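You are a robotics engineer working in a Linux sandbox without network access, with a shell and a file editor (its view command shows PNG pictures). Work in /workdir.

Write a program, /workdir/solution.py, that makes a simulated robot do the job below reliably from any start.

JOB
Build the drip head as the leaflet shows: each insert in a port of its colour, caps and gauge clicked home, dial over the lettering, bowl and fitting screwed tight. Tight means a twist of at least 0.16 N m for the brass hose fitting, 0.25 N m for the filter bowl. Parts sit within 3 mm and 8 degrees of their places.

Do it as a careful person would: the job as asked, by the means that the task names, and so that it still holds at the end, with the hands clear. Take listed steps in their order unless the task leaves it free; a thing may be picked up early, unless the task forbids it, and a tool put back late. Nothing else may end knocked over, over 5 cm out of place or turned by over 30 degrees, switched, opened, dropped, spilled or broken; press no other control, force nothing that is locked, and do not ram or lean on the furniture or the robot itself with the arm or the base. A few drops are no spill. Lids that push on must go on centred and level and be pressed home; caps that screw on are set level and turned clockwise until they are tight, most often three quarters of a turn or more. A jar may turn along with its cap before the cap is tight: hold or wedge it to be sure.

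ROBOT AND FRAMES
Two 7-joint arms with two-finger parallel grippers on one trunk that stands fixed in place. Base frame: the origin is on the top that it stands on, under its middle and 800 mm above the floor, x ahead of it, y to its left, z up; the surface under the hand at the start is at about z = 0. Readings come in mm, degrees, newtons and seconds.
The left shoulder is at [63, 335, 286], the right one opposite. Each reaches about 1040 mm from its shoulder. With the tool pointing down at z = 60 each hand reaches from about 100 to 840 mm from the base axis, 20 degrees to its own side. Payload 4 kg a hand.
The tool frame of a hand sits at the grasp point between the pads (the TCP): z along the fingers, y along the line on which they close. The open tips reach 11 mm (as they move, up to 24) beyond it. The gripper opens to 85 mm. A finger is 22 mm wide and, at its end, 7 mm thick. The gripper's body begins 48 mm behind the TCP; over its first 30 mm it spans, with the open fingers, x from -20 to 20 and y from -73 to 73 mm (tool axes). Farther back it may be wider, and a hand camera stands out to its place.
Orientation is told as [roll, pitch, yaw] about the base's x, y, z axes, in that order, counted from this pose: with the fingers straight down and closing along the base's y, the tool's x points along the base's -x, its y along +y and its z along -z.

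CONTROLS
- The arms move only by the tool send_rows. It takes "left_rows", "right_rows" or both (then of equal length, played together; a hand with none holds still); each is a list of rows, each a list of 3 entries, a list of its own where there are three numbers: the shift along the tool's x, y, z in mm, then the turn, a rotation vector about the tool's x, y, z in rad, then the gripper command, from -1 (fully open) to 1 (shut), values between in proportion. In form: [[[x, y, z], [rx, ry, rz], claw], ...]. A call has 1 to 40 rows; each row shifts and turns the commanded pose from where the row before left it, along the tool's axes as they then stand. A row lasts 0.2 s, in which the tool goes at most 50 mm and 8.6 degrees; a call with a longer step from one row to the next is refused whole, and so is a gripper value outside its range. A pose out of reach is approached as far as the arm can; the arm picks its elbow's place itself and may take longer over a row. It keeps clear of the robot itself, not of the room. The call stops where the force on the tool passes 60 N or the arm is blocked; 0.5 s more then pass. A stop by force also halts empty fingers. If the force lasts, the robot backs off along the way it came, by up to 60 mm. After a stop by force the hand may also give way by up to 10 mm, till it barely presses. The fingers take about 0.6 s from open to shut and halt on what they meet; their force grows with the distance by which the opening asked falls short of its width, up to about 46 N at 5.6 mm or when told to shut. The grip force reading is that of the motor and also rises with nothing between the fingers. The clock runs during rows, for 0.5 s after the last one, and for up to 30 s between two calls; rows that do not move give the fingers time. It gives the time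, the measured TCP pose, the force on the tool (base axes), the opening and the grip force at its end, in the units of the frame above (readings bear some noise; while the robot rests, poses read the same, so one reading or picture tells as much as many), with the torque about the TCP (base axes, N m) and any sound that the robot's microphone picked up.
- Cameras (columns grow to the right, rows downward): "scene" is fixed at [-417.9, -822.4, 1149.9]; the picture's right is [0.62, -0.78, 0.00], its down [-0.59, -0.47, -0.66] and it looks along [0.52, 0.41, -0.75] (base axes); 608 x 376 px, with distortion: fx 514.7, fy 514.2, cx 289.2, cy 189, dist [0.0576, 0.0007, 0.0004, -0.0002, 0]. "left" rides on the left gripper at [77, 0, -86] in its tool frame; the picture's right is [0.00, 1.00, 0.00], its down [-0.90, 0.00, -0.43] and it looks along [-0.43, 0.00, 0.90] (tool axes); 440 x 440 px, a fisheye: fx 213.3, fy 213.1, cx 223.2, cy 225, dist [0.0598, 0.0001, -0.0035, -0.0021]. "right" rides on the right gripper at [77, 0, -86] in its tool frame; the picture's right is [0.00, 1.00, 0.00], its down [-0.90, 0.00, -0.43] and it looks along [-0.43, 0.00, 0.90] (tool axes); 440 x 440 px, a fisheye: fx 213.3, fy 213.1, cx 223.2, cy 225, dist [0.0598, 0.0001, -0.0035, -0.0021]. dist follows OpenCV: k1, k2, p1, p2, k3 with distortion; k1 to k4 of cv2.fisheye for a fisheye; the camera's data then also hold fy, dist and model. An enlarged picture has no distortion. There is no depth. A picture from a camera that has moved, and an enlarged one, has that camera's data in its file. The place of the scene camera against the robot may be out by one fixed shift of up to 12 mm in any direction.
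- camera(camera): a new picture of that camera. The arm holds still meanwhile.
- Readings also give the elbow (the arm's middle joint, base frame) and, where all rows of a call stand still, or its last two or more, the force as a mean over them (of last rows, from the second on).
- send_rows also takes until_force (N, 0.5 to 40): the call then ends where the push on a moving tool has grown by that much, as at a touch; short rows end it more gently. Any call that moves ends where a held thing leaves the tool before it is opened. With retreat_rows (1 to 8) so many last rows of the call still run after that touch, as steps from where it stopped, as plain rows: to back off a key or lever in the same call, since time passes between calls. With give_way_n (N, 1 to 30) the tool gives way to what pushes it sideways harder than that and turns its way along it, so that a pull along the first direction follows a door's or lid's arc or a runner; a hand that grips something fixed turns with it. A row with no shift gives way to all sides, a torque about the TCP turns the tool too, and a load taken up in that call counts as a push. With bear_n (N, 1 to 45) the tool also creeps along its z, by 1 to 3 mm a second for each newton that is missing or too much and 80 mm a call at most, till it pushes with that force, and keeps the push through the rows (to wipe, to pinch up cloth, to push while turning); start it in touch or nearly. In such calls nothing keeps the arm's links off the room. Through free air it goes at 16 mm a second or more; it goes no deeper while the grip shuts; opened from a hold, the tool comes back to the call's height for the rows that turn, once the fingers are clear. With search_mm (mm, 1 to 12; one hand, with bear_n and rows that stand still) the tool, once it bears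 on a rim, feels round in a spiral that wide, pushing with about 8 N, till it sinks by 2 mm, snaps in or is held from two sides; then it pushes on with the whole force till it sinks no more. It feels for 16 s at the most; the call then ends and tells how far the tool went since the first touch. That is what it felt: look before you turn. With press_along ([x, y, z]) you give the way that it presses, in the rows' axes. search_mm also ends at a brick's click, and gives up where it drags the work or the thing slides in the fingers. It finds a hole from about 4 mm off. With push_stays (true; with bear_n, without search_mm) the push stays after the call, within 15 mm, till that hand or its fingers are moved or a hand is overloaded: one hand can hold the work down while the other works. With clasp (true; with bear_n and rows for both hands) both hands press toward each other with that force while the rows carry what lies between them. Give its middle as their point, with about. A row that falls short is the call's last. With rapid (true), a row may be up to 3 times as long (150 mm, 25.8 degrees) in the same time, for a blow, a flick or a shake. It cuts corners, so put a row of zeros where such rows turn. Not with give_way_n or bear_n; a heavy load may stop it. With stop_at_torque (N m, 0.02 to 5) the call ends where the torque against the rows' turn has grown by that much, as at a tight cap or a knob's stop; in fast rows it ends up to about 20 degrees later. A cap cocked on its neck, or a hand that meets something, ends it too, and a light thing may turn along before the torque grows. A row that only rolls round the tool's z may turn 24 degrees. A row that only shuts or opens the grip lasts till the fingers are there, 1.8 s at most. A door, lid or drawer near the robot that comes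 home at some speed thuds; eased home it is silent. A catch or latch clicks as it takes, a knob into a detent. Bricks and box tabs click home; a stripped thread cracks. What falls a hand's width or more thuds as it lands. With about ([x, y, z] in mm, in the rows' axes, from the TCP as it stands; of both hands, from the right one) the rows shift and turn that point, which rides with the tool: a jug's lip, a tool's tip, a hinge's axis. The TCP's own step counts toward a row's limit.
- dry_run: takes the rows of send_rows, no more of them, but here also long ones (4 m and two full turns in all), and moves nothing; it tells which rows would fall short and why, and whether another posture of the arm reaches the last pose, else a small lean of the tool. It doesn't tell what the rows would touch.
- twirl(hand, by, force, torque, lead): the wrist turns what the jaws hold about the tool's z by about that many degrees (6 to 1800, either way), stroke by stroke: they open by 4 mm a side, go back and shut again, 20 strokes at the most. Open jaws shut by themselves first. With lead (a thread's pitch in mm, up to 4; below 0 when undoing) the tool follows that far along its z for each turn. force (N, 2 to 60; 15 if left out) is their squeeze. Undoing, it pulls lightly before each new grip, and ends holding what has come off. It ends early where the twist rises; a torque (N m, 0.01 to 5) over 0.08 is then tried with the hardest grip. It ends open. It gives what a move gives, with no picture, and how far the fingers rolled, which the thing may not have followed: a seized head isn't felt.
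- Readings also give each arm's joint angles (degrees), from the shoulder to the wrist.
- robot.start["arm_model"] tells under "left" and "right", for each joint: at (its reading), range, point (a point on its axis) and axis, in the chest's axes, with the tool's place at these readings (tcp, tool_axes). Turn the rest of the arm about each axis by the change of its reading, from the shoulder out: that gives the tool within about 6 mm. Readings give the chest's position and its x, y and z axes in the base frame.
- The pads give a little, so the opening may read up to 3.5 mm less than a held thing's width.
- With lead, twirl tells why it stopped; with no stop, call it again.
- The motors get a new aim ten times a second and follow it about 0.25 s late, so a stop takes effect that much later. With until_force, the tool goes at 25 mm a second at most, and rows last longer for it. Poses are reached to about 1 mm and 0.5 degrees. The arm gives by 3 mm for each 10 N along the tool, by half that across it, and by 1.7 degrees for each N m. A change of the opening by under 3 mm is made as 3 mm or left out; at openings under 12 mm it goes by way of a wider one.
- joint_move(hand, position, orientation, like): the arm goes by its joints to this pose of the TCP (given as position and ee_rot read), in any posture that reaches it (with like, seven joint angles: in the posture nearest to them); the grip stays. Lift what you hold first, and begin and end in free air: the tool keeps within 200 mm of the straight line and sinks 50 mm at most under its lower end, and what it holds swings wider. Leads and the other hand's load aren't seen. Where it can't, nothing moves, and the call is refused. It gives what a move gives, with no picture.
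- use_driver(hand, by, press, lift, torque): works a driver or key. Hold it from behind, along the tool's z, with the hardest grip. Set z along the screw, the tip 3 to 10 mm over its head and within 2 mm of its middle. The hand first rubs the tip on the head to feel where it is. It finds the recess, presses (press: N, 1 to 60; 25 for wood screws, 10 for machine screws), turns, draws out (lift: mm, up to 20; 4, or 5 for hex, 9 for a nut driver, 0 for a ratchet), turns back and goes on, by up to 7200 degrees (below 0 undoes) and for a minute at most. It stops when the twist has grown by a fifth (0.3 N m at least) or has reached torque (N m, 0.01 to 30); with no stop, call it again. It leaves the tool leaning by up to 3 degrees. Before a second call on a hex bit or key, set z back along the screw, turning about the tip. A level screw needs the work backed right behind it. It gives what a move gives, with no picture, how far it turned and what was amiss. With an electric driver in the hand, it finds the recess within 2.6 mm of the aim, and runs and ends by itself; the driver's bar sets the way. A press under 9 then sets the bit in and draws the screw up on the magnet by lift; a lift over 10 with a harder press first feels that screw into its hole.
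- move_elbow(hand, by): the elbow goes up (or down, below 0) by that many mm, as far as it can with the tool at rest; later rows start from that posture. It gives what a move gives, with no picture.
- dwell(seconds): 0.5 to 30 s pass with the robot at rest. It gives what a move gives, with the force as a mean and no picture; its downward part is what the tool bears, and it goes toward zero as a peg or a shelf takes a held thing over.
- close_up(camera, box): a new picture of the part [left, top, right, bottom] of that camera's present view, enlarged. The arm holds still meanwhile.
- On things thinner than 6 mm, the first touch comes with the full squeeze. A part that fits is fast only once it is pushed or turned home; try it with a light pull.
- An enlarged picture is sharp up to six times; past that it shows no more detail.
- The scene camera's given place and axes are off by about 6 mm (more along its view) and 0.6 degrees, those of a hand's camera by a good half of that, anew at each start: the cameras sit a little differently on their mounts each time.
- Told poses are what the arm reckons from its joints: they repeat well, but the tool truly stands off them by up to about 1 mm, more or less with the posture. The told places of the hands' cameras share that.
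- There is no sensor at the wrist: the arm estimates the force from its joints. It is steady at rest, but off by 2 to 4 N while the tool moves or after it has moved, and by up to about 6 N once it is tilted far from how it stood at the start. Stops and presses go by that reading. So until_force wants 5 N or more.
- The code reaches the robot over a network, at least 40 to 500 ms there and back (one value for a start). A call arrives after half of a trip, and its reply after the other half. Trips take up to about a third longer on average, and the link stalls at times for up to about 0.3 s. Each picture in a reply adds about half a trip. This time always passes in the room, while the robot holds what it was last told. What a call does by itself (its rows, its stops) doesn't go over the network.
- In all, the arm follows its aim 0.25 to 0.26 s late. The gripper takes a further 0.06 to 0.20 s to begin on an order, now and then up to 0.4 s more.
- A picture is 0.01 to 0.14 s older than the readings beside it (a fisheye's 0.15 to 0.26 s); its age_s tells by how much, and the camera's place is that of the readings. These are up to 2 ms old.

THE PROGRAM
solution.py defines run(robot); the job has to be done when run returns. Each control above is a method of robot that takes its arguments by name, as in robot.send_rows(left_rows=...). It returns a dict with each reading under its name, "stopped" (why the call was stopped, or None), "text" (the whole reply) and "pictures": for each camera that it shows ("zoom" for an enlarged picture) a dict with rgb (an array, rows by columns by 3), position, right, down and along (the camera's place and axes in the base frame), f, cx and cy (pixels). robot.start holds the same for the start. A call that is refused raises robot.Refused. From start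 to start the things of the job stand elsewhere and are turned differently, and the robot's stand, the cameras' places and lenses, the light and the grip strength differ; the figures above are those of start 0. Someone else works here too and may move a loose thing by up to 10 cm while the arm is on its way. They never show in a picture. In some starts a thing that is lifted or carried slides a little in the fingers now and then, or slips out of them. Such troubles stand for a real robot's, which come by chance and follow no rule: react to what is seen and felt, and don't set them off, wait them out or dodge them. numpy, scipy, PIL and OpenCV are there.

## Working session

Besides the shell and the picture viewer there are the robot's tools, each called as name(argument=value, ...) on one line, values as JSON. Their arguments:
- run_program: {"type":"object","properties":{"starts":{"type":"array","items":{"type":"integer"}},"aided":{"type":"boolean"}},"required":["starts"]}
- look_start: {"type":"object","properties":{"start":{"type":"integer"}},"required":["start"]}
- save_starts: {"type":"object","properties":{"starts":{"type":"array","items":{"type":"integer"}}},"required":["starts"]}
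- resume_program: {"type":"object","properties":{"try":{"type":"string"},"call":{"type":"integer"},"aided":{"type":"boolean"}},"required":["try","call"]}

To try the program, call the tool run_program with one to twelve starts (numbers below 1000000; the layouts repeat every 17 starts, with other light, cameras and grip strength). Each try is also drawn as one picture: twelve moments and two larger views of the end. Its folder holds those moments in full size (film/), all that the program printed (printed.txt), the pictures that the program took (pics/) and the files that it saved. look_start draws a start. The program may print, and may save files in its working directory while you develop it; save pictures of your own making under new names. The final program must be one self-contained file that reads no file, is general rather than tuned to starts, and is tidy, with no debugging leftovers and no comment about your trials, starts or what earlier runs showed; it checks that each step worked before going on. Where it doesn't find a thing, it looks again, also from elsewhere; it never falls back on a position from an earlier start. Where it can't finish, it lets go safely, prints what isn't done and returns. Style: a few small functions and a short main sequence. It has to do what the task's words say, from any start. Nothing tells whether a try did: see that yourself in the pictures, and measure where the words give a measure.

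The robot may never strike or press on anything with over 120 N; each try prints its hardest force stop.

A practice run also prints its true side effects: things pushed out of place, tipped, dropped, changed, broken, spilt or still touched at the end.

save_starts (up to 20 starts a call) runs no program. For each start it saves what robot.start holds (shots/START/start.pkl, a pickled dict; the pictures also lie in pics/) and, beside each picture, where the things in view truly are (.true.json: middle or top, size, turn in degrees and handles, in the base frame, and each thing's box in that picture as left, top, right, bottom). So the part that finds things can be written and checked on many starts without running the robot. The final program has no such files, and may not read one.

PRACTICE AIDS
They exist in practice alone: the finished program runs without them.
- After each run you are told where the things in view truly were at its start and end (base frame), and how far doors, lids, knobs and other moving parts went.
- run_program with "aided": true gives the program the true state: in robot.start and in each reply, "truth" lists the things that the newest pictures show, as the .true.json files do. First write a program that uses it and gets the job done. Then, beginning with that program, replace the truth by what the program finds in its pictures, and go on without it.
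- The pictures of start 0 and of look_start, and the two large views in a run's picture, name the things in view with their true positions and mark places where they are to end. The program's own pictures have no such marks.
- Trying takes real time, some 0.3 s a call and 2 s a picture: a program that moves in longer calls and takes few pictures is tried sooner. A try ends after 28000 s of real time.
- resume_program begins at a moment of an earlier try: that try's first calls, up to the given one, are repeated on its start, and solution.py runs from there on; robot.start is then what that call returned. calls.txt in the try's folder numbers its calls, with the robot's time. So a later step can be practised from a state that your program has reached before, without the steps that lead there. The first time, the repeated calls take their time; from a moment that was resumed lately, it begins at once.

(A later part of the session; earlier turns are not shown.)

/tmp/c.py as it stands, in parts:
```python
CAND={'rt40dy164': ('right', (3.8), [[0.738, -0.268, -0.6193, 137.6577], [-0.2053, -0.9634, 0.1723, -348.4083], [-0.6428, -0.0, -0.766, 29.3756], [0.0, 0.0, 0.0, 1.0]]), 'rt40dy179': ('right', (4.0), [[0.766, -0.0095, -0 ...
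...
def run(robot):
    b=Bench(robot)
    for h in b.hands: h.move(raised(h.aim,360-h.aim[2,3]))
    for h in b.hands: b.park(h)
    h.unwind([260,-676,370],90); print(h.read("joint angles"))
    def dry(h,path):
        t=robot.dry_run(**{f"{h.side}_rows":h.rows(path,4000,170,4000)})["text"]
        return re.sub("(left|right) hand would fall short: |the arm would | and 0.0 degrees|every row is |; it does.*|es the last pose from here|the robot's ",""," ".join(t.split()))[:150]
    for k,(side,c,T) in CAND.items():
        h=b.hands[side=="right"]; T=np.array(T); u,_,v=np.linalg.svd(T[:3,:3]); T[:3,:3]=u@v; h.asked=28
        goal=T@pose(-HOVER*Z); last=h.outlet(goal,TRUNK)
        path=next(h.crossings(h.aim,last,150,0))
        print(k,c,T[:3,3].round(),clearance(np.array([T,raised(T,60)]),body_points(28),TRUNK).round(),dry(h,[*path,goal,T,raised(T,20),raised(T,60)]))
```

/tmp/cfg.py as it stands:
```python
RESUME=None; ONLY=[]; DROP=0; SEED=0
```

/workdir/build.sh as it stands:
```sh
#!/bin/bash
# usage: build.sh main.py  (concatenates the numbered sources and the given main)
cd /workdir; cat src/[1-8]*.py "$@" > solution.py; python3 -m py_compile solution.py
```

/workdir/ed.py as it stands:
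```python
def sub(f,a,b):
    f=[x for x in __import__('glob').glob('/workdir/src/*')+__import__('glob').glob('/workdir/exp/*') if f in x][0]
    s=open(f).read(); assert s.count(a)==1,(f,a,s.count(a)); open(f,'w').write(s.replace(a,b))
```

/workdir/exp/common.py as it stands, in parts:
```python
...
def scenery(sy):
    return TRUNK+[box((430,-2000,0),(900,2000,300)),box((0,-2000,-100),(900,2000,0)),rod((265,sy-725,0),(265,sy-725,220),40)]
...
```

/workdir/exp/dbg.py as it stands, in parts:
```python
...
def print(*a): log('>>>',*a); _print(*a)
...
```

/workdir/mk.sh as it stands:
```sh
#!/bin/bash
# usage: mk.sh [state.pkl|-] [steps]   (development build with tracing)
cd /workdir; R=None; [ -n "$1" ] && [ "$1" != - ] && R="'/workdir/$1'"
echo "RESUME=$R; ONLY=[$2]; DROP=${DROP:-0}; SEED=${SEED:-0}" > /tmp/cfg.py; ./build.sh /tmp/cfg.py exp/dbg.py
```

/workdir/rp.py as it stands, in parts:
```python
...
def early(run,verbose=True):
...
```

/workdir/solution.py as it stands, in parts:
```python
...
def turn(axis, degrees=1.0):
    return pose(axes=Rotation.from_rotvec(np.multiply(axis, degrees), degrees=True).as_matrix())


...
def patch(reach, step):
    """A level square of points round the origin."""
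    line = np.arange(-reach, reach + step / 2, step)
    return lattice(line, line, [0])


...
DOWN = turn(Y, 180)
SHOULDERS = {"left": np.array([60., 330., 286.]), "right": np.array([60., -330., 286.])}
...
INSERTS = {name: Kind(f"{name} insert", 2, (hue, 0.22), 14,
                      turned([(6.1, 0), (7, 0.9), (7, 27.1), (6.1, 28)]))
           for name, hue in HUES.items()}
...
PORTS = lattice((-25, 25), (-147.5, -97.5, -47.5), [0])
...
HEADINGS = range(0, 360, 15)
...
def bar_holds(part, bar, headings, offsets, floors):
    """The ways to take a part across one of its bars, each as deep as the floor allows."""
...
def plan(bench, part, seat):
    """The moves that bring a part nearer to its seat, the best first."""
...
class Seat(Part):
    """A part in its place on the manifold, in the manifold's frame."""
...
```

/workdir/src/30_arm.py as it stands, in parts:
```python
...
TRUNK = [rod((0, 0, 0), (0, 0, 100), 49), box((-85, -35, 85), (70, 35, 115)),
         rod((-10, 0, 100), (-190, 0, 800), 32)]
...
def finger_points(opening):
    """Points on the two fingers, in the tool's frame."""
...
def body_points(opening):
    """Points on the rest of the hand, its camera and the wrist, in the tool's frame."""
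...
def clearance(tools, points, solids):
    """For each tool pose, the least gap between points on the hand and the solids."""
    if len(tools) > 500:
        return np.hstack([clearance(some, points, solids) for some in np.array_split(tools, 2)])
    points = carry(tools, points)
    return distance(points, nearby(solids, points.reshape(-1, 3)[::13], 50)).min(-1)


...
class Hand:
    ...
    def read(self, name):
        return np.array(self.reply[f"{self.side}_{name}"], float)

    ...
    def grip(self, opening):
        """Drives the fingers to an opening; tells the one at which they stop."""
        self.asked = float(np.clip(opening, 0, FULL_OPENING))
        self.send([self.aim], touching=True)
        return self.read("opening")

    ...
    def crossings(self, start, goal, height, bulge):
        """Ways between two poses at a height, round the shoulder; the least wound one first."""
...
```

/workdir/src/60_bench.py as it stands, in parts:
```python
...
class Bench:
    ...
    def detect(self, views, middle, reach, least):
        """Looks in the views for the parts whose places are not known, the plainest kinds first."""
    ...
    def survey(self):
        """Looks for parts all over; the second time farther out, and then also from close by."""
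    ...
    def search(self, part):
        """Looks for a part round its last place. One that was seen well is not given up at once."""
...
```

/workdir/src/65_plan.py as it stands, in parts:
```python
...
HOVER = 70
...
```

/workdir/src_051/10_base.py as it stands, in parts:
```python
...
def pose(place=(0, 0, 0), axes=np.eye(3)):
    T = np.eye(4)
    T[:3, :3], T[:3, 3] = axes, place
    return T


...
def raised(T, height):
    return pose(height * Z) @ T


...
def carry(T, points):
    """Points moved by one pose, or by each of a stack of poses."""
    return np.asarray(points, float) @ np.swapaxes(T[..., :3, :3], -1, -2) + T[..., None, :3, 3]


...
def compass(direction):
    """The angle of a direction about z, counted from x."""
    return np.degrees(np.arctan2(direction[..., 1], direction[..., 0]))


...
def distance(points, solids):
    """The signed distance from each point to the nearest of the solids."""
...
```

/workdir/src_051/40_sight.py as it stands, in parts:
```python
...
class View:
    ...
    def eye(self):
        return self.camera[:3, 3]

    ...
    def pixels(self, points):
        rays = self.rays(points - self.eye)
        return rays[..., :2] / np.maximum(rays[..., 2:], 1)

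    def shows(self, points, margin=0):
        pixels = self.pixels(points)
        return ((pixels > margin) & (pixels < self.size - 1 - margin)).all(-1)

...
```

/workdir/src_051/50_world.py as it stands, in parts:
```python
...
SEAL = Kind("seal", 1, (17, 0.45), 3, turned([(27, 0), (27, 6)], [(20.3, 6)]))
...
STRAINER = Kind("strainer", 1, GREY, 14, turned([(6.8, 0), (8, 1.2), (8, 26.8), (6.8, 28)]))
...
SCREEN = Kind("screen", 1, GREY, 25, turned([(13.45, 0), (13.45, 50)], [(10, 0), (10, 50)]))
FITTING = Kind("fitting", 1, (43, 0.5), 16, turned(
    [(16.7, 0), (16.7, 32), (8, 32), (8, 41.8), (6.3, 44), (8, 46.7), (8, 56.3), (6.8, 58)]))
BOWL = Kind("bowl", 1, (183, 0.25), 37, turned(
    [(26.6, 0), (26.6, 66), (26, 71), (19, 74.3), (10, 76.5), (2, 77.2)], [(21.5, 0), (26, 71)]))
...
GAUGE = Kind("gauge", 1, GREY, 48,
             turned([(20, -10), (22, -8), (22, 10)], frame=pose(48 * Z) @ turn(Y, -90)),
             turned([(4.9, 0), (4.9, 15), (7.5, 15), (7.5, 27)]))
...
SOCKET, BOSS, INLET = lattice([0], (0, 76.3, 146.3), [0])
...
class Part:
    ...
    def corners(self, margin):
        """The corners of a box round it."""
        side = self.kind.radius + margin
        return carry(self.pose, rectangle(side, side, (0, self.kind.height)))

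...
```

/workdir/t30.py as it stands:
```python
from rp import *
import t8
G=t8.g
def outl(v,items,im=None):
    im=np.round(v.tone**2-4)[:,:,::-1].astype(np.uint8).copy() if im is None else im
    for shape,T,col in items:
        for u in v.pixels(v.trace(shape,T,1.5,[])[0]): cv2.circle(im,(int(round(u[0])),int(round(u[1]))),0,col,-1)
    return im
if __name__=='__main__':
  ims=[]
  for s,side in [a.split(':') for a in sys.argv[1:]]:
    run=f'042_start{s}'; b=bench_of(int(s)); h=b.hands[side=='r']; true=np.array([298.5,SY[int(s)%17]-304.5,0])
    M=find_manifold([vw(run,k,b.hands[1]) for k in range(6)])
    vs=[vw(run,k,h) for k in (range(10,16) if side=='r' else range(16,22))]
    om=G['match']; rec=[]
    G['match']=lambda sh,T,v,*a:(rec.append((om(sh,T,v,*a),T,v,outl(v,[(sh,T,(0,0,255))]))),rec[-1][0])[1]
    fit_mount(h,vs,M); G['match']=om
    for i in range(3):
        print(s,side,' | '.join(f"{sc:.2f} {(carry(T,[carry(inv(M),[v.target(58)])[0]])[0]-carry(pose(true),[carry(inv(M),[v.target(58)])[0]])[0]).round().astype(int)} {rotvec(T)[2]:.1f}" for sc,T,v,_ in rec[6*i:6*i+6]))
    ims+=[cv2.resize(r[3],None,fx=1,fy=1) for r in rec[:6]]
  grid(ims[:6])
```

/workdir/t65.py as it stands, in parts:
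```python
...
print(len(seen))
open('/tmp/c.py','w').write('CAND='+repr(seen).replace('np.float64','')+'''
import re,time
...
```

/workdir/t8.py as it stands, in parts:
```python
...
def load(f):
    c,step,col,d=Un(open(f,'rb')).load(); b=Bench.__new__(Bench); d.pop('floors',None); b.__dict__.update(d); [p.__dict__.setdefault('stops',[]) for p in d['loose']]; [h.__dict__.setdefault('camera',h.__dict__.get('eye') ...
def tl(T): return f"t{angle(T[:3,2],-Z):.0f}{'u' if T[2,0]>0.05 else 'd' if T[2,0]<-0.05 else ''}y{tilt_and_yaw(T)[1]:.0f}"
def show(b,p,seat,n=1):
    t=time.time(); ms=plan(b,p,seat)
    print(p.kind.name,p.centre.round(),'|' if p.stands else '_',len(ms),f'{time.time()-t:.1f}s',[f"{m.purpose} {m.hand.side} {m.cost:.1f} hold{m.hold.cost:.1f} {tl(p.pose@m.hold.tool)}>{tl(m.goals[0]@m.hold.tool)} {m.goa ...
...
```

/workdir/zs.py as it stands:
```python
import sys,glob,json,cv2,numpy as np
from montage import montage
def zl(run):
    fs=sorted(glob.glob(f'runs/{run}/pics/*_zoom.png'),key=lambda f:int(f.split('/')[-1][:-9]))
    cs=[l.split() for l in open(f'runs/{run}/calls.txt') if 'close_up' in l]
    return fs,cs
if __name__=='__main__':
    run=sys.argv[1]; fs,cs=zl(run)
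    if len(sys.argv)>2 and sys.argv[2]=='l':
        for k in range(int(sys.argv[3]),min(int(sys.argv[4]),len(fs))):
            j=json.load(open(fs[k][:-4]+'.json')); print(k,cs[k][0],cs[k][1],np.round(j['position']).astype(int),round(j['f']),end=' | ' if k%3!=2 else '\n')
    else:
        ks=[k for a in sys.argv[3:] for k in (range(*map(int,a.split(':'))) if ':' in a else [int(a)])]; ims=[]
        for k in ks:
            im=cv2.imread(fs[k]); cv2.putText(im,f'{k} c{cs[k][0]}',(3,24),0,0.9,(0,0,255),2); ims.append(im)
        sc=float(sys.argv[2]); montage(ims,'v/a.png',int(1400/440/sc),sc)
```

```bash
cd /workdir; cat t31.py t16.py | head -60; cat > t66.py <<'E'
from t31 import *
run='053_start116'; b=early(run,False); vs=survey(run,b); b.detect(vs,b.origin[:3,3],560,0.25)
for p in b.loose: print(p.kind.name,'|' if p.stands else '_',carry(p.pose,[p.kind.height/2*Z])[0].round(),round(compass(p.pose[:3,2])),round(p.score,2))
ims=[]
for v in vs:
    if v.shows(np.array([129,-346,14.])):
        u=v.pixels(np.array([[129,-346,14.]]))[0].astype(int); im=np.round(v.tone**2-4)[:,:,::-1].astype(np.uint8); im=np.pad(im,((90,90),(90,90),(0,0)))[u[1]:u[1]+180,u[0]:u[0]+180]; ims.append(cv2.resize(im,None,fx=2,fy=2)); print(v.eye.round())
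cv2.imwrite('v.png',np.hstack(ims))
E
time python3 t66.py
```

```text
from t30 import *
def seats(*ks):
    out=[]
    for k,p in ks: s=Seat(k,p); s.pose=s.at(s.home); out.append(s)
    return out
def check(run,b,h,ks,seat,op=85):
    vs=[vw(run,k,h,op) for k in ks]; old=b.manifold; sc=[]; om=G['match']
    G['match']=lambda *a:(sc.append(om(*a)),sc[-1])[1]; r=b.refit(vs,seat.place); G['match']=om
    scr=nearby(b.screens(seat),carry(b.manifold,[seat.place+90*Z]),100)
    print(run,ks,r,np.round(np.array(sc)*100),(carry(b.manifold,[seat.place])-carry(old,[seat.place]))[0],'like',[[round(100*likeness(seat.kind,b.manifold@seat.at(z),[v],scr)) for v in vs] for z in np.arange(seat.rest,seat.home-1,-2.8)],'tint',[round(float(v.tint(carry(b.manifold@seat.pose,seat.kind.marks),seat.kind.colour).mean()),2) for v in vs])
    return [outl(v,[(seat.kind.shape,b.manifold@seat.pose,(0,0,255)),(MANIFOLD,b.manifold,(255,255,0))]) for v in vs]
if __name__=='__main__':
    run='042_start37'; b=early(run); b.fitted=seats((SEAL,BOSS),(STRAINER,INLET)); seat=Seat(FITTING,INLET)
    b.fitted.append(seat); ims=check(run,b,b.hands[0],[79],seat,45); b.fitted.pop()
    for h in b.hands: im=check(run,b,h,[80,81,82,83],seat)
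    grid(ims+im)
from zv import *
np.set_printoptions(suppress=True, precision=0, linewidth=200)
print(len(glob.glob('runs/033_start0/pics/*_zoom.png')),len(zooms('033_start0',0,9999)))
def bare(b,seat,T,v):
    p,n=v.trace(MANIFOLD,b.manifold,0.8,b.screens(seat)[0:0])
    eye=v.camera[:3,3]; k=hidden(p,eye,placed(T,seat.kind.shape.solids))&~hidden(p,eye,nearby(b.screens(seat),T[None,:3,3],80))
    return k.sum(), v.agreement(p[k],n[k],0.4,patch(0.5,0.5)).max()
for st,calls in ((7,(462,465,468,471)),(6,(446,)),(8,(490,)),(9,(511,)),(10,(532,)),(2,(307,)),(4,(386,)),(12,(669,))):
    b=load(f'runs/033_start0/state{st:02d}.pkl'); 
    for c in calls:
        v=zview('033_start0',c,b,opening=85 if st==7 else 30); out=[]
        for seat in b.fitted[-1:]+([Seat(INSERTS[k],PORTS[i]) for i,k in enumerate(['green','red','blue','blue','green','red'])] if st in(7,10) else []):
            T=b.manifold@seat.at(seat.rest)
            if v.shows(T[:3,3],40):
                n,a=bare(b,seat,T,v); out.append(f"{seat.kind.name[:3]} {100*likeness(seat.kind,T,[v],[]):.0f}/{100*a:.0f}({n})")
        print(st,c,out)Traceback (most recent call last):
  File "/workdir/t66.py", line 2, in <module>
    run='053_start116'; b=early(run,False); vs=survey(run,b); b.detect(vs,b.origin[:3,3],560,0.25)
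                          ~~~~~^^^^^^^^^^^
  File "/workdir/rp.py", line 13, in early
    s=int(run.split('start')[1]); b=bench_of(s); L,Rr=b.hands; true=np.array([298.5,SY[s%17]-304.5,0])
                                    ~~~~~~~~^^^
  File "/workdir/rp.py", line 7, in bench_of
    r=R(); r.start=pickle.load(open(f'shots/{s}/start.pkl','rb')); return Bench(r)
                               ~~~~^^^^^^^^^^^^^^^^^^^^^^^^^^^^^
FileNotFoundError: [Errno 2] No such file or directory: 'shots/116/start.pkl'

real	0m0.494s
user	0m0.600s
sys	0m0.073s
```

View /workdir/v.png

```text
The path /workdir/v.png does not exist. Please provide a valid path.
```

save_starts(starts=[116])

```text
shots/116: start.pkl, pics/000_scene.true.json, pics/000_right.true.json, pics/000_left.true.json
```

```bash
cd /workdir; cat rp.py t30.py; time python3 t66.py
```

```text
from zv import *
from zs import zl
np.set_printoptions(suppress=True,precision=1,linewidth=200)
SY=[145,245,-55,145,145,45,-55,345,45,345,-55,295,45,145,195,45,-55]
class R: pass
def bench_of(s):
    r=R(); r.start=pickle.load(open(f'shots/{s}/start.pkl','rb')); return Bench(r)
def pic(run,k):
    f=zl(run)[0][k][:-4]; p=json.load(open(f+'.json')); p['rgb']=cv2.imread(f+'.png')[:,:,::-1].copy(); return p
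def vw(run,k,h,opening=85):
    p=pic(run,k); h.pose=camera_pose(p)@inv(h.camera); h.reply=dict(h.reply); h.reply[h.side+'_opening']=opening; return View(p,h)
def early(run,verbose=True):
    s=int(run.split('start')[1]); b=bench_of(s); L,Rr=b.hands; true=np.array([298.5,SY[s%17]-304.5,0])
    vs=[vw(run,k,Rr) for k in range(6)]; M=find_manifold(vs); b.lay_out(M)
    out=[f'{s} first {(M[:3,3]-true)[:2]} {rotvec(M)[2]:.1f}']
    fits=[]
    for h,ks in ((Rr,range(10,16)),(L,range(16,22))):
        T=fit_mount(h,[vw(run,k,h) for k in ks],M); fits.append(T)
        out.append(f'{h.side} {(T[:3,3]-true)[:2]} {rotvec(T)[2]:.2f} mount {h.mount[:3,3]} {rotvec(h.mount).round(2)}')
    if verbose: print(' | '.join(out),flush=True)
    b.lay_out(fits[0]); return b
def survey(run,b):
    ys=b.origin[1,3]+np.arange(-450,451,100); n=(ys<=0).sum()*2
    return [vw(run,22+k,b.hands[int(k<n)]) for k in range(20)]
if __name__=='__main__':
    for s in sys.argv[1:]: early(f'042_start{s}')
from rp import *
import t8
G=t8.g
def outl(v,items,im=None):
    im=np.round(v.tone**2-4)[:,:,::-1].astype(np.uint8).copy() if im is None else im
    for shape,T,col in items:
        for u in v.pixels(v.trace(shape,T,1.5,[])[0]): cv2.circle(im,(int(round(u[0])),int(round(u[1]))),0,col,-1)
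    return im
if __name__=='__main__':
  ims=[]
  for s,side in [a.split(':') for a in sys.argv[1:]]:
    run=f'042_start{s}'; b=bench_of(int(s)); h=b.hands[side=='r']; true=np.array([298.5,SY[int(s)%17]-304.5,0])
    M=find_manifold([vw(run,k,b.hands[1]) for k in range(6)])
    vs=[vw(run,k,h) for k in (range(10,16) if side=='r' else range(16,22))]
    om=G['match']; rec=[]
    G['match']=lambda sh,T,v,*a:(rec.append((om(sh,T,v,*a),T,v,outl(v,[(sh,T,(0,0,255))]))),rec[-1][0])[1]
    fit_mount(h,vs,M); G['match']=om
    for i in range(3):
        print(s,side,' | '.join(f"{sc:.2f} {(carry(T,[carry(inv(M),[v.target(58)])[0]])[0]-carry(pose(true),[carry(inv(M),[v.target(58)])[0]])[0]).round().astype(int)} {rotvec(T)[2]:.1f}" for sc,T,v,_ in rec[6*i:6*i+6]))
    ims+=[cv2.resize(r[3],None,fx=1,fy=1) for r in rec[:6]]
  grid(ims[:6])
seal | [298. 195.  24.] -162 0.91
blue insert | [ 130. -347.   14.] -67 0.82
blue insert | [ 392. -371.   27.] -45 0.81
red insert | [ 347. -402.   27.] -128 0.77
green insert | [ 388. -256.   27.] -83 0.77
green insert | [ 387. -518.   14.] -104 0.71
red insert | [ 277. -341.   27.] -167 0.71
bowl _ [274. 277.  27.] 173 0.7
fitting _ [136. 270.  17.] -114 0.69
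gauge | [363. 116.  48.] -178 0.79
cap _ [191. 163.  27.] -177 0.72
cap _ [ 106. -420.   14.] 135 0.71
cap _ [ 254. -410.   27.] -148 0.7
screen | [163. 116.  25.] -110 0.66
cap | [ 385. -485.   24.] -151 0.63
cap _ [ 135. -541.   14.] 11 0.52
cap _ [ 316. -331.   27.] 156 0.52
strainer | [297. 139.  27.] 10 0.86
[ 324. -262.  416.]
[ 254. -361.  416.]
[ 324. -462.  415.]
real	1m55.943s
user	2m8.322s
sys	0m2.091s
```

View /workdir/v.png

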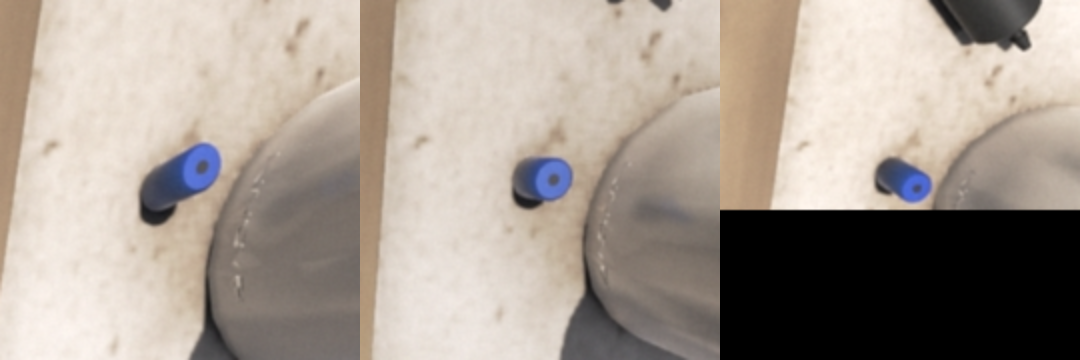

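```bash
cd /workdir; python3 - <<'E'
s=open('/tmp/c.py').read(); s=s[:s.index('    for k,(side')]+'''    for op in (85,28,21):
      for h in b.hands: h.grip(op)
      for k,(side,c,T) in list(CAND.items())[:8]:
        h=b.hands[side=="right"]; T0=np.array(T); u,_,v=np.linalg.svd(T0[:3,:3]); T0[:3,:3]=u@v; out=[]; lo,hi=-16,16
        if op==21 and c>4.05 or op==85 and c<4: continue
        for _ in range(5):
            d=(lo+hi)/2; T=pose(d*X)@T0
            goal=T@pose(-HOVER*Z); path=next(h.crossings(h.aim,pose(40*X)@goal,150,0))
            ok="short" not in dry(h,[*path,goal,T,raised(T,60)]); lo,hi=(lo,d) if ok else (d,hi)
        T=pose(hi*X)@T0; TT=np.array([T,raised(T,60)])
        print(op,k,'ok from',hi,'fingers',clearance(TT,finger_points(op),TRUNK).round(1),'body',clearance(TT,body_points(op),TRUNK).round(1))
'''
open('/tmp/c.py','w').write(s)
E
./build.sh /tmp/c.py; grep -n "bars" src/*.py; sed -n '/^class Kind/,/def rests/p' src/50_world.py
```

```text
src/50_world.py:11:    Its colour shows at its `marks`. Each of its `bars` (a pose, a half length and a width) is a
src/50_world.py:26:        self.bars = [(frame @ pose((low + high) / 2 * Z), (high - low) / 2, 2 * self.radius)]
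src/50_world.py:30:            self.bars.append((endwise, max(profile[-1][0], 3), self.height))
src/50_world.py:67:GAUGE.bars += [(pose(19 * Z), 6, 15), (pose(48 * Z) @ turn(Z, 90), 12, 20)]
src/65_plan.py:54:    """The ways to take a part across one of its bars, each as deep as the floor allows."""
src/65_plan.py:71:    main, *others = part.kind.bars
class Kind:
    """A sort of part. A colour is a hue and a saturation; `middle` is the height of the middle.

    Its colour shows at its `marks`. Each of its `bars` (a pose, a half length and a width) is a
    line across which it can be gripped, and its `ends` are the ways up in which it fits its seat.
    """

    def __init__(self, name, count, colour, middle, *pieces):
        self.name, self.count, self.colour, self.middle = name, count, colour, middle
        self.shape = Shape(*pieces)
        self.height = max(carry(frame, [z * Z + r * X for r, z in profile])[:, 2].max()
                          for frame, profile, _ in pieces)
        frame, profile, _ = pieces[0]
        self.radius = max(r for r, _ in profile)
        self.step = 1 + self.radius / 7
        across, along = 0.4 * self.radius, 0.4 * min(middle, self.height - middle)
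        self.marks = rectangle(across, across, (middle - along, middle + along))
        low, *_, high = [z for r, z in profile if r > 0.85 * self.radius]
        self.bars = [(frame @ pose((low + high) / 2 * Z), (high - low) / 2, 2 * self.radius)]
        self.ends = [np.eye(4)]
        if len(pieces) == 1:
            endwise = pose(self.height / 2 * Z) @ turn(Y, 90) @ turn(Z, 90)
            self.bars.append((endwise, max(profile[-1][0], 3), self.height))
            if profile[0][0] == profile[-1][0]:
                self.ends.append(pose(self.height * Z) @ turn(Y, 180))

    def lying(self, heading):
        """On its side with its middle over the origin and its top toward the heading."""
        lift = 10 if self is GAUGE else self.radius
        return turn(Z, heading + 180) @ pose(lift * Z) @ turn(Y, -90) @ pose(-self.middle * Z)

    def rests(self):
```

run_program(starts=[116], aided=true)

```text
start 116: the program ran to its end; ended at 52 s after 99 calls; force stops 0; side effects: none; picture: runs/057_start116/film.png
truly, at the start (base frame, mm): red flow insert middle [276.0, -340.0, 27.0], turned -27.0 degrees; green flow insert middle [386.0, -255.0, 27.0], turned 23.0 degrees; blue flow insert middle [391.0, -371.0, 27.0], turned 26.0 degrees; blue flow insert middle [129.0, -346.0, 14.0], turned 131.0 degrees; red flow insert middle [346.0, -402.0, 27.0], turned 77.0 degrees; green flow insert middle [387.0, -518.0, 14.0], turned -138.0 degrees; inlet strainer middle [297.0, 140.0, 27.0], turned -65.0 degrees; orange seal middle [298.0, 195.0, 24.0], turned -90.0 degrees; filter screen middle [163.0, 116.0, 25.0], turned -5.0 degrees; barbed cap middle [191.0, 163.0, 27.0], turned 92.0 degrees; barbed cap middle [252.0, -410.0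, 27.0], turned -60.0 degrees; barbed cap middle [384.0, -485.0, 24.0], turned -92.0 degrees; barbed cap middle [315.0, -331.0, 27.0], turned 66.0 degrees; barbed cap middle [105.0, -419.0, 14.0], turned 135.0 degrees; barbed cap middle [135.0, -540.0, 14.0], turned 10.0 degrees; brass hose fitting middle [136.0, 270.0, 17.0], turned 156.0 degrees
truly, at the end (base frame, mm): red flow insert middle [276.0, -340.0, 27.0], turned -27.0 degrees; green flow insert middle [386.0, -255.0, 27.0], turned 23.0 degrees; blue flow insert middle [391.0, -371.0, 27.0], turned 26.0 degrees; red flow insert middle [346.0, -402.0, 27.0], turned 77.0 degrees; green flow insert middle [387.0, -518.0, 14.0], turned -138.0 degrees; inlet strainer middle [297.0, 140.0, 27.0], turned -65.0 degrees; orange seal middle [298.0, 195.0, 24.0], turned -90.0 degrees; filter screen middle [163.0, 116.0, 25.0], turned -5.0 degrees; barbed cap middle [191.0, 163.0, 27.0], turned 92.0 degrees; barbed cap middle [252.0, -410.0, 27.0], turned -60.0 degrees; barbed cap middle [384.0, -485.0, 24.0], turned -92.0 degrees; barbed cap middle [315.0, -331.0, 27.0], turned 66.0 degrees; barbed cap middle [105.0, -419.0, 14.0], turned 135.0 degrees; barbed cap middle [135.0, -540.0, 14.0], turned 10.0 degrees; brass hose fitting middle [136.0, 270.0, 17.0], turned 156.0 degrees; filter bowl middle [276.0, 277.0, 27.0], turned -97.0 degrees
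[-57.9  11.8   2.9  81.4  -0.5  87.  -29.1]
85 rt40dy179 ok from -15.0 fingers [6.1 6.1] body [26.1 26.1]
85 lt30dy-166 ok from 1.0 fingers [7.9 7.9] body [18.7 18.7]
85 rt40dy149 ok from -12.0 fingers [8.9 8.9] body [29.2 29.2]
85 rt40dy-166 ok from -3.0 fingers [5.8 5.8] body [30.2 30.2]
85 lt40dy-166 ok from -1.0 fingers [7.6 7.6] body [32. 32.]
85 lt60uy14 ok from -5.0 fingers [7.7 7.7] body [79.  43.3]
85 lt50uy14 ok from -3.0 fingers [7.6 7.6] body [32.8 24.8]
28 rt40dy164 ok from 0.0 fingers [8.4 8.4] body [32.7 32.7]
28 rt40dy179 ok from 2.0 fingers [7.7 7.7] body [32.4 32.4]
28 lt30dy-166 ok from 9.0 fingers [10. 10.] body [26.4 26.4]
28 rt40dy149 ok from 6.0 fingers [9.4 9.4] body [34.2 34.2]
28 rt40dy-166 ok from 7.0 fingers [7.8 7.8] body [31. 31.]
28 lt40dy-166 ok from 9.0 fingers [9.8 9.8] body [32.9 32.9]
28 lt60uy14 ok from 16 fingers [17.6 17.6] body [1000. 1000.]
28 lt50uy14 ok from 8.0 fingers [9. 9.] body [37.7 34.8]
21 rt40dy164 ok from 1.0 fingers [8.4 8.4] body [33. 33.]
21 rt40dy179 ok from 3.0 fingers [8.5 8.5] body [33.3 33.3]
```

```bash
cd /workdir; ./build.sh
```

```text
(no output)
```

```bash
cd /workdir; cat runs/0[345]*/log.txt | grep -a -o "(#0, dry [0-9]*" | sort | uniq -c | sort -k4 -n | tr '\n' ';'; echo; cat runs/0[345]*/log.txt | grep -a "  over " | grep -a -o "dry [0-9]*" | sort | uniq -c | sort -k3 -n| tr '\n' ';'; echo
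cp -r src src_053; python3 - <<'E'
from ed import sub
sub('65_','''        centred = turn(Z, heading) @ turn(Y, lean) @ DOWN @ pose((10 - tip) * Z)
''','''        centred = heading @ turn(Y, lean) @ DOWN @ pose((10 - tip) * Z)
''')
sub('65_','''    """The ways to take a part across its main bar or, as a makeshift, across its other ones."""
    main, *others = part.kind.bars
''','''    """The ways to take a part across its main bar.

    Makeshifts take it across its other bars or, if it stands, with the edges of the pads.
    """
    main, *others = part.kind.bars
    offsets = np.linspace(-main[1] * Z, main[1] * Z, 7)
''')
sub('65_','''        skews = [(end + skew, 1 + abs(skew) / 4) for end in (0, 180) for skew in range(-24, 25, 12)]
        for bar in others:
            yield from bar_holds(part, bar, skews, patch(12, 3)[:, [0, 2, 1]], floors)
    else:
        offsets = np.linspace(-main[1] * Z, main[1] * Z, 7)
        yield from bar_holds(part, main, [(heading, 0) for heading in HEADINGS], offsets, floors)
''','''        skews = [(turn(Z, end + skew), 1 + abs(skew) / 4)
                 for end in (0, 180) for skew in range(-24, 25, 12)]
        for bar in others:
            yield from bar_holds(part, bar, skews, patch(12, 3)[:, [0, 2, 1]], floors)
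        edges = [(turn(Z, yaw) @ pose(aside * X), 1.5) for yaw in HEADINGS for aside in (-6, 6)]
        yield from bar_holds(part, main, edges if part.stands else [], offsets, floors)
    else:
        yield from bar_holds(part, main, [(turn(Z, yaw), 0) for yaw in HEADINGS], offsets, floors)
''')
sub('65_','''    near = np.minimum(clearance(tools, fingers, obstacles), clearance(tools, opened, own))
''','''    near = np.min([clearance(tools, fingers, obstacles), clearance(tools, opened, own),
                   clearance(tools, fingers, TRUNK) - TRUNK_MARGIN], axis=0)
''')
sub('30_','''for s in SHOULDERS.values()]


def tip_reach''','''for s in SHOULDERS.values()]
TRUNK_MARGIN = 9  # the robot lets its fingers come no nearer to it


def tip_reach''')
E
./build.sh; awk 'length>100' solution.py; cat > t67.py <<'E'
from t8 import *
np.set_printoptions(suppress=True,precision=0)
b=load('runs/049_start65/state08.pkl'); p=[q for q in b.loose if q.kind is INSERTS['blue']][0]
for h in b.hands: h.failures=[]
for dx in (4,-4,-4,-4):
    p.pose=pose(dx*X)@p.pose; t=time.time(); ms=plan(b,p,Seat(p.kind,PORTS[3])); seen=set(); print(p.centre,len(ms),round(time.time()-t))
    for m in ms:
        T=p.pose@m.hold.tool; k=m.hand.side[0]+tl(T)
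        if k not in seen and len(seen)<4:
            seen.add(k); print('  ',m.purpose,k,f'{m.cost:.1f} hold {m.hold.cost:.1f} w{m.hold.width} r{m.hold.room}',m.hold.tool[:3,3]@p.pose[:3,:3].T,clearance(T[None],finger_points(m.hold.width+2*m.hold.room),TRUNK))
E
python3 t67.py
```

```text
   1626 (#0, dry 0;     61 (#0, dry 1;     28 (#0, dry 2;      8 (#0, dry 3;      3 (#0, dry 4;      1 (#0, dry 5;      2 (#0, dry 6;      1 (#0, dry 8;      1 (#0, dry 10;      1 (#0, dry 12;      1 (#0, dry 17;      1 (#0, dry 18;      1 (#0, dry 20;
    674 dry 0;      3 dry 1;      1 dry 3;      1 dry 8;      1 dry 12;      1 dry 16;      1 dry 20;
[ 134. -347.   14.] 21 3
   seat rt40dy165 6.3 hold 1.2 w14 r7 [ 9. -2. 39.] [14.]
   seat lt20dy-180 7.1 hold 1.2 w14 r7 [ 5. -0. 41.] [12.]
   seat rt40dy-180 7.3 hold 1.2 w14 r7 [ 9. -0. 39.] [11.]
   seat rt40dy150 26.7 hold 1.2 w14 r7 [ 8. -4. 39.] [10.]
[ 130. -347.   14.] 21 7
   seat lt20dy-180 7.5 hold 2.3 w14 r7 [11. -0. 36.] [14.]
   seat rt40dy165 7.7 hold 3.2 w14 r7 [14. -4. 39.] [16.]
   seat rt40dy-180 8.2 hold 3.2 w14 r7 [15. -0. 39.] [13.]
   seat rt40dy150 9.0 hold 3.2 w14 r7 [13. -7. 39.] [12.]
[ 126. -347.   14.] 21 7
   seat rt40dy165 9.1 hold 3.2 w14 r7 [14. -4. 39.] [13.]
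   seat lt20dy-180 27.1 hold 2.7 w14 r7 [11. -0. 41.] [10.]
   seat rt40dy-180 32.3 hold 3.2 w14 r7 [15. -0. 39.] [9.]
   seat rt40dy150 33.9 hold 3.2 w14 r7 [13. -7. 39.] [9.]
[ 122. -347.   14.] 0 7
```

```bash
cd /workdir; cat > t68.py <<'E'
from t8 import *
import re,os
np.set_printoptions(suppress=True,precision=0)
S={}
for f in sorted(glob.glob('runs/0[45]*/state00.pkl')): S[int(re.search(r'start(\d+)',f)[1])%17]=f
print(sorted(S))
for l,f in sorted(S.items()):
    b=load(f); b.scenery=TRUNK+b.scenery[len(TRUNK):]
    for p in b.loose:
        if distance(p.corners(0),TRUNK).min()<28:
            place={SEAL:BOSS,SCREEN:BOSS,BOWL:BOSS,STRAINER:INLET,FITTING:INLET,GAUGE:SOCKET}.get(p.kind,PORTS[1]); print(l,end=' '); show(b,p,Seat(p.kind,place)); sys.stdout.flush()
E
(SRC=src_053 timeout 200 python3 t68.py > o1.txt &) ; timeout 200 python3 t68.py > o2.txt; sleep 2; paste -d'\n' o1.txt o2.txt | cut -c1-130
```

```text
[0, 1, 2, 3, 4, 5, 6, 7, 8, 9, 10, 11, 12, 13, 14, 15, 16]
[0, 1, 2, 3, 4, 5, 6, 7, 8, 9, 10, 11, 12, 13, 14, 15, 16]
4 cap [ 107. -400.   14.] _ 21 1.4s ['seat right 5.2 hold0.1 t50uy-3>t40dy105 [ 273. -258.]']
4 cap [ 107. -400.   14.] _ 21 1.5s ['seat right 6.1 hold1.4 t50uy-3>t40dy105 [ 273. -258.]']
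9 cap [ 152. -282.   14.] _ 27 3.4s ['lay left 13.2 hold0.3 t10dy-109>t10dy90 [ 219. -201.]']
9 cap [ 152. -282.   14.] _ 27 3.4s ['lay left 13.2 hold0.3 t10dy-109>t10dy90 [ 219. -201.]']
13 fitting [118. 254.  17.] _ 21 1.5s ['stand left 9.5 hold0.7 t52uy30>t40dy-165 [127. 170.]']
13 fitting [118. 254.  17.] _ 21 1.4s ['stand left 9.5 hold0.9 t52uy30>t40dy120 [127. 170.]']
14 blue insert [ 130. -347.   14.] | 21 4.9s ['seat left 5.4 hold1.3 t30dy-165>t30dy-15 [ 274. -207.]']
14 blue insert [ 130. -347.   14.] | 21 11.8s ['seat left 7.5 hold2.3 t20dy-180>t20dy-15 [ 274. -207.]']
14 fitting [141. 283.  17.] _ 21 2.6s ['stand left 14.6 hold2.0 t33dy62>t60uy45 [  99. -125.]']
14 fitting [141. 283.  17.] _ 21 2.7s ['stand left 14.9 hold2.0 t33dy62>t60uy45 [  99. -125.]']
14 cap [ 112. -425.   14.] _ 21 2.3s ['lay right 17.1 hold0.9 t33uy-49>t33uy-79 [252.  99.]']
14 cap [ 112. -425.   14.] _ 21 2.2s ['lay right 17.1 hold0.9 t33uy-49>t33uy-79 [252.  99.]']
16 fitting [82.  0. 17.] _ 166 23.0s ['lay left 13.5 hold1.8 t30uy3>t30uy30 [110. -15.]']
16 fitting [82.  0. 17.] _ 156 20.0s ['lay left 13.5 hold1.8 t30uy3>t30uy30 [110. -15.]']
```

```bash
cd /workdir; ./mk.sh - 8,9
```

```text
(no output)
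```

run_program(starts=[116,65], aided=true)

```text
start 116: the program ran to its end; ended at 401 s after 180 calls; force stops 0; side effects: none; picture: runs/058_start116/film.png
truly, at the start (base frame, mm): red flow insert middle [276.0, -340.0, 27.0], turned -27.0 degrees; green flow insert middle [386.0, -255.0, 27.0], turned 23.0 degrees; blue flow insert middle [391.0, -371.0, 27.0], turned 26.0 degrees; blue flow insert middle [129.0, -346.0, 14.0], turned 131.0 degrees; red flow insert middle [346.0, -402.0, 27.0], turned 77.0 degrees; green flow insert middle [387.0, -518.0, 14.0], turned -138.0 degrees; inlet strainer middle [297.0, 140.0, 27.0], turned -65.0 degrees; orange seal middle [298.0, 195.0, 24.0], turned -90.0 degrees; filter screen middle [163.0, 116.0, 25.0], turned -5.0 degrees; barbed cap middle [191.0, 163.0, 27.0], turned 92.0 degrees; barbed cap middle [252.0, -410.0, 27.0], turned -60.0 degrees; barbed cap middle [384.0, -485.0, 24.0], turned -92.0 degrees; barbed cap middle [315.0, -331.0, 27.0], turned 66.0 degrees; barbed cap middle [105.0, -419.0, 14.0], turned 135.0 degrees; barbed cap middle [135.0, -540.0, 14.0], turned 10.0 degrees; brass hose fitting middle [136.0, 270.0, 17.0], turned 156.0 degrees
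truly, at the end (base frame, mm): red flow insert middle [276.0, -340.0, 27.0], turned -27.0 degrees; green flow insert middle [386.0, -255.0, 27.0], turned 23.0 degrees; blue flow insert middle [273.0, -157.0, 63.0], turned -126.0 degrees; blue flow insert middle [323.0, -257.0, 63.0], turned -52.0 degrees; red flow insert middle [346.0, -402.0, 27.0], turned 77.0 degrees; green flow insert middle [387.0, -518.0, 14.0], turned -138.0 degrees; inlet strainer middle [297.0, 140.0, 27.0], turned -65.0 degrees; orange seal middle [298.0, 195.0, 24.0], turned -90.0 degrees; filter screen middle [163.0, 116.0, 25.0], turned -5.0 degrees; barbed cap middle [190.0, 166.0, 27.0], turned 94.0 degrees; barbed cap middle [254.0, -413.0, 27.0], turned -58.0 degrees; barbed cap middle [384.0, -485.0, 24.0], turned -92.0 degrees; barbed cap middle [316.0, -329.0, 27.0], turned 66.0 degrees; barbed cap middle [105.0, -419.0, 14.0], turned 135.0 degrees; barbed cap middle [135.0, -540.0, 14.0], turned 10.0 degrees; brass hose fitting middle [136.0, 270.0, 17.0], turned 156.0 degrees

start 65: the program ran to its end; ended at 333 s after 170 calls; force stops 0; side effects: none; picture: runs/058_start65/film.png
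truly, at the start (base frame, mm): red flow insert middle [276.0, -340.0, 27.0], turned -27.0 degrees; green flow insert middle [386.0, -255.0, 27.0], turned 23.0 degrees; blue flow insert middle [391.0, -371.0, 27.0], turned 26.0 degrees; blue flow insert middle [129.0, -346.0, 14.0], turned 131.0 degrees; red flow insert middle [346.0, -402.0, 27.0], turned 77.0 degrees; green flow insert middle [387.0, -518.0, 14.0], turned -138.0 degrees; inlet strainer middle [297.0, 140.0, 27.0], turned -65.0 degrees; orange seal middle [298.0, 195.0, 24.0], turned -90.0 degrees; filter screen middle [163.0, 116.0, 25.0], turned -5.0 degrees; barbed cap middle [191.0, 162.0, 27.0], turned 92.0 degrees; barbed cap middle [252.0, -410.0, 27.0], turned -60.0 degrees; barbed cap middle [384.0, -485.0, 24.0], turned -93.0 degrees; barbed cap middle [315.0, -331.0, 27.0], turned 66.0 degrees; barbed cap middle [105.0, -419.0, 14.0], turned 135.0 degrees; barbed cap middle [135.0, -540.0, 14.0], turned 10.0 degrees; brass hose fitting middle [136.0, 270.0, 17.0], turned 156.0 degrees
truly, at the end (base frame, mm): red flow insert middle [276.0, -340.0, 27.0], turned -27.0 degrees; green flow insert middle [386.0, -255.0, 27.0], turned 23.0 degrees; blue flow insert middle [273.0, -157.0, 63.0], turned -126.0 degrees; blue flow insert middle [323.0, -257.0, 63.0], turned -155.0 degrees; red flow insert middle [346.0, -402.0, 27.0], turned 77.0 degrees; green flow insert middle [387.0, -518.0, 14.0], turned -138.0 degrees; inlet strainer middle [297.0, 140.0, 27.0], turned -65.0 degrees; orange seal middle [298.0, 195.0, 24.0], turned -90.0 degrees; filter screen middle [163.0, 116.0, 25.0], turned -5.0 degrees; barbed cap middle [190.0, 166.0, 27.0], turned 94.0 degrees; barbed cap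 middle [253.0, -413.0, 27.0], turned -58.0 degrees; barbed cap middle [384.0, -485.0, 24.0], turned -93.0 degrees; barbed cap middle [316.0, -329.0, 27.0], turned 66.0 degrees; barbed cap middle [105.0, -419.0, 14.0], turned 135.0 degrees; barbed cap middle [135.0, -540.0, 14.0], turned 10.0 degrees; brass hose fitting middle [136.0, 270.0, 17.0], turned 156.0 degrees
```

```bash
cd /workdir; ./build.sh; for s in 116 65; do sed -n '/SAVED/,$p' runs/058_start$s/log.txt | cut -c1-170; done
```

```text
[122 237s 307r] SAVED 0
[127 280s 344r] blue insert [ 391.8 -370.9   27. ] seat right cost 2.0 (#0, dry 0) t0y30 > t0y-120 w14 r7
[128 280s 344r]   inspect True n1 0.83 moved 1.2 err [-0.2 -0.4 -0. ] tilt 0 #3
[131 287s 350r]   feel False went 46.0/45 side [-0.1 -0.  -0. ] F [ 1.2  0.3 -0.2]
[132 288s 353r]   grip 28>8 read 14.1 force 27.3
[136 301s 372r]     elbow right swivel 33 sunk 44 wrist z 436 -> 10 sunk 4 tool moved 1.2 None
[137 301s 373r]   held 0.59 slid [-0.6  0.5  1.1] rot [-0.3 -1.1 -0. ] op 14.1 err [-0.  -0.8 -1.3] tilt 0 #4
[137 301s 373r]   refit True [85. 85.] by [0.2 0.3] at [ 273.6 -157.3] yaw 0.23 #5
[141 308s 383r]   feel False went 17.1/17 side [-0.8 -0.4  0. ] F [0.1 0.  1.3]
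[144 311s 388r]   seated True 1 [66.]  err [ 0.6 -0.3  0. ] tilt 0 #6
[144 311s 388r] DONE 8 blue insert
[146 324s 403r]     outlet [ 164.6 -346.8  102.3] [30. 30.]
[149 332s 411r] blue insert [ 129.9 -346.8   14. ] seat left cost 7.7 (#0, dry 0) t20dy-180 > t20dy0 w14 r7
[150 332s 411r]   inspect True n1 0.80 moved 1.2 err [-0.3 -0.3 -0. ] tilt 0 #7
[153 343s 420r]   feel False went 44.9/45 side [-0.2 -0.2  0.1] F [1.8 0.2 0.8]
[154 344s 421r]   grip 28>8 read 14.1 force 23.9
[156 347s 426r]     elbow left swivel -144 sunk 177 wrist z 378 -> -141 sunk 174 tool moved 0.5 None
[156 347s 426r]     outlet [ 139.3 -347.5   86.7] [30. 30.]
[160 359s 442r]     elbow left swivel -80 sunk 158 wrist z 410 -> -13 sunk 5 tool moved 0.9 None
[161 359s 443r]   held 0.69 slid [-0.4  0.2 -0.1] rot [-0.1 -0.8 -0. ] op 14.1 err [-0.1  0.   0.7] tilt 0 #8
[161 359s 443r]   refit True [79. 80.] by [-1.2  0.3] at [ 322.8 -256.8] yaw -0.68 #9
[165 365s 452r]   feel True went 7.4/17 side [0.8 0.  0. ] F [ 0.6  0.  -0.8]
[167 367s 457r]   held 0.73 slid [-0.2  0.2 -0.5] rot [-0.1 -0.4 -0. ] op 14.1 err [-0.6  0.4  0.6] tilt 2 #10
[167 367s 457r]   refit True [80. 79.] by [0.3 0.1] at [ 323.1 -256.6] yaw -0.62 #11
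[169 371s 464r]   feel False went 17.4/17 side [0.4 0.5 0. ] F [ 4.1 -1.   0.2]
[172 375s 468r]   seated True 1 [67.]  err [0.1 0.4 0. ] tilt 0 #12
[172 375s 468r] DONE 9 blue insert
[180 401s 490r] end
[120 200s 283r] SAVED 0
[125 242s 320r] blue insert [ 393.1 -370.2   27. ] seat right cost 2.0 (#0, dry 0) t0y30 > t0y-120 w14 r7
[126 242s 320r]   inspect True n1 0.83 moved 1.5 err [ 0.9 -0.1 -0. ] tilt 0 #3
[129 248s 325r]   feel False went 46.0/45 side [0.4 0.3 0. ] F [-0.3  0.   0.1]
[130 249s 327r]   grip 28>8 read 13.9 force 23.7
[134 261s 344r]     elbow right swivel 33 sunk 44 wrist z 434 -> 11 sunk 5 tool moved 0.7 None
[135 261s 344r]   held 0.67 slid [-0.3  0.4  1.5] rot [-0.3 -0.6  0. ] op 13.9 err [ 0.1 -0.2 -0.9] tilt 0 #4
[135 261s 345r]   refit True [85. 85.] by [-0.1  0.4] at [ 273.6 -156.8] yaw 0.39 #5
[139 266s 353r]   feel False went 17.0/17 side [0.3 0.  0. ] F [ 1.6 -1.2  0.4]
[142 270s 357r]   seated True 1 [68.]  err [0.6 0.2 0. ] tilt 0 #6
[142 270s 357r] DONE 8 blue insert
[144 281s 372r]     outlet [ 165.2 -347.1  102.3] [30. 30.]
[147 290s 380r] blue insert [ 130.5 -347.1   14. ] seat left cost 7.5 (#0, dry 0) t20dy-180 > t20dy-105 w14 r7
[148 290s 381r]   inspect True n1 0.81 moved 1.8 err [-0.1 -0.3 -0. ] tilt 0 #7
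[152 296s 386r]     short: ["left hand out of reach, approached as far as the arm can: row 12 (row 12: the arm would meet the robot's body; short by 4.0 mm and 0.0 degree
[152 296s 386r]   feel False went 41.8/45 side [ 0.5  0.5 -0.2] F [ 0.5  1.3 -0.2]
[153 298s 388r]   grip 28>8 read 13.9 force 24.7
[154 300s 391r]     outlet [ 141.  -345.8   89.8] [30. 30.]
[157 305s 400r]   held 0.70 slid [-0.2 -0.2  0.6] rot [ 0.1 -0.3  0. ] op 13.9 err [-0.6 -0.3 -0.5] tilt 0 #8
[157 305s 400r]   refit True [83. 83.] by [-1.5 -0.8] at [ 322.8 -257.2] yaw 0.33 #9
[160 309s 407r]   feel False went 17.7/17 side [ 0.1 -0.3  0. ] F [1.1 1.  0.1]
[163 312s 411r]   seated True 1 [65.]  err [-0.2 -0.2  0. ] tilt 0 #10
[163 312s 411r] DONE 9 blue insert
[170 333s 430r] end
```

```bash
cd /workdir; ./build.sh; awk 'length>100' solution.py; grep -n -i "truth\|pickle\|open(" solution.py; wc -l solution.py; python3 -c "import solution"; cp solution.py solution_059.py; pgrep -af "t6[0-9].py"
```

```text
1959 solution.py
```

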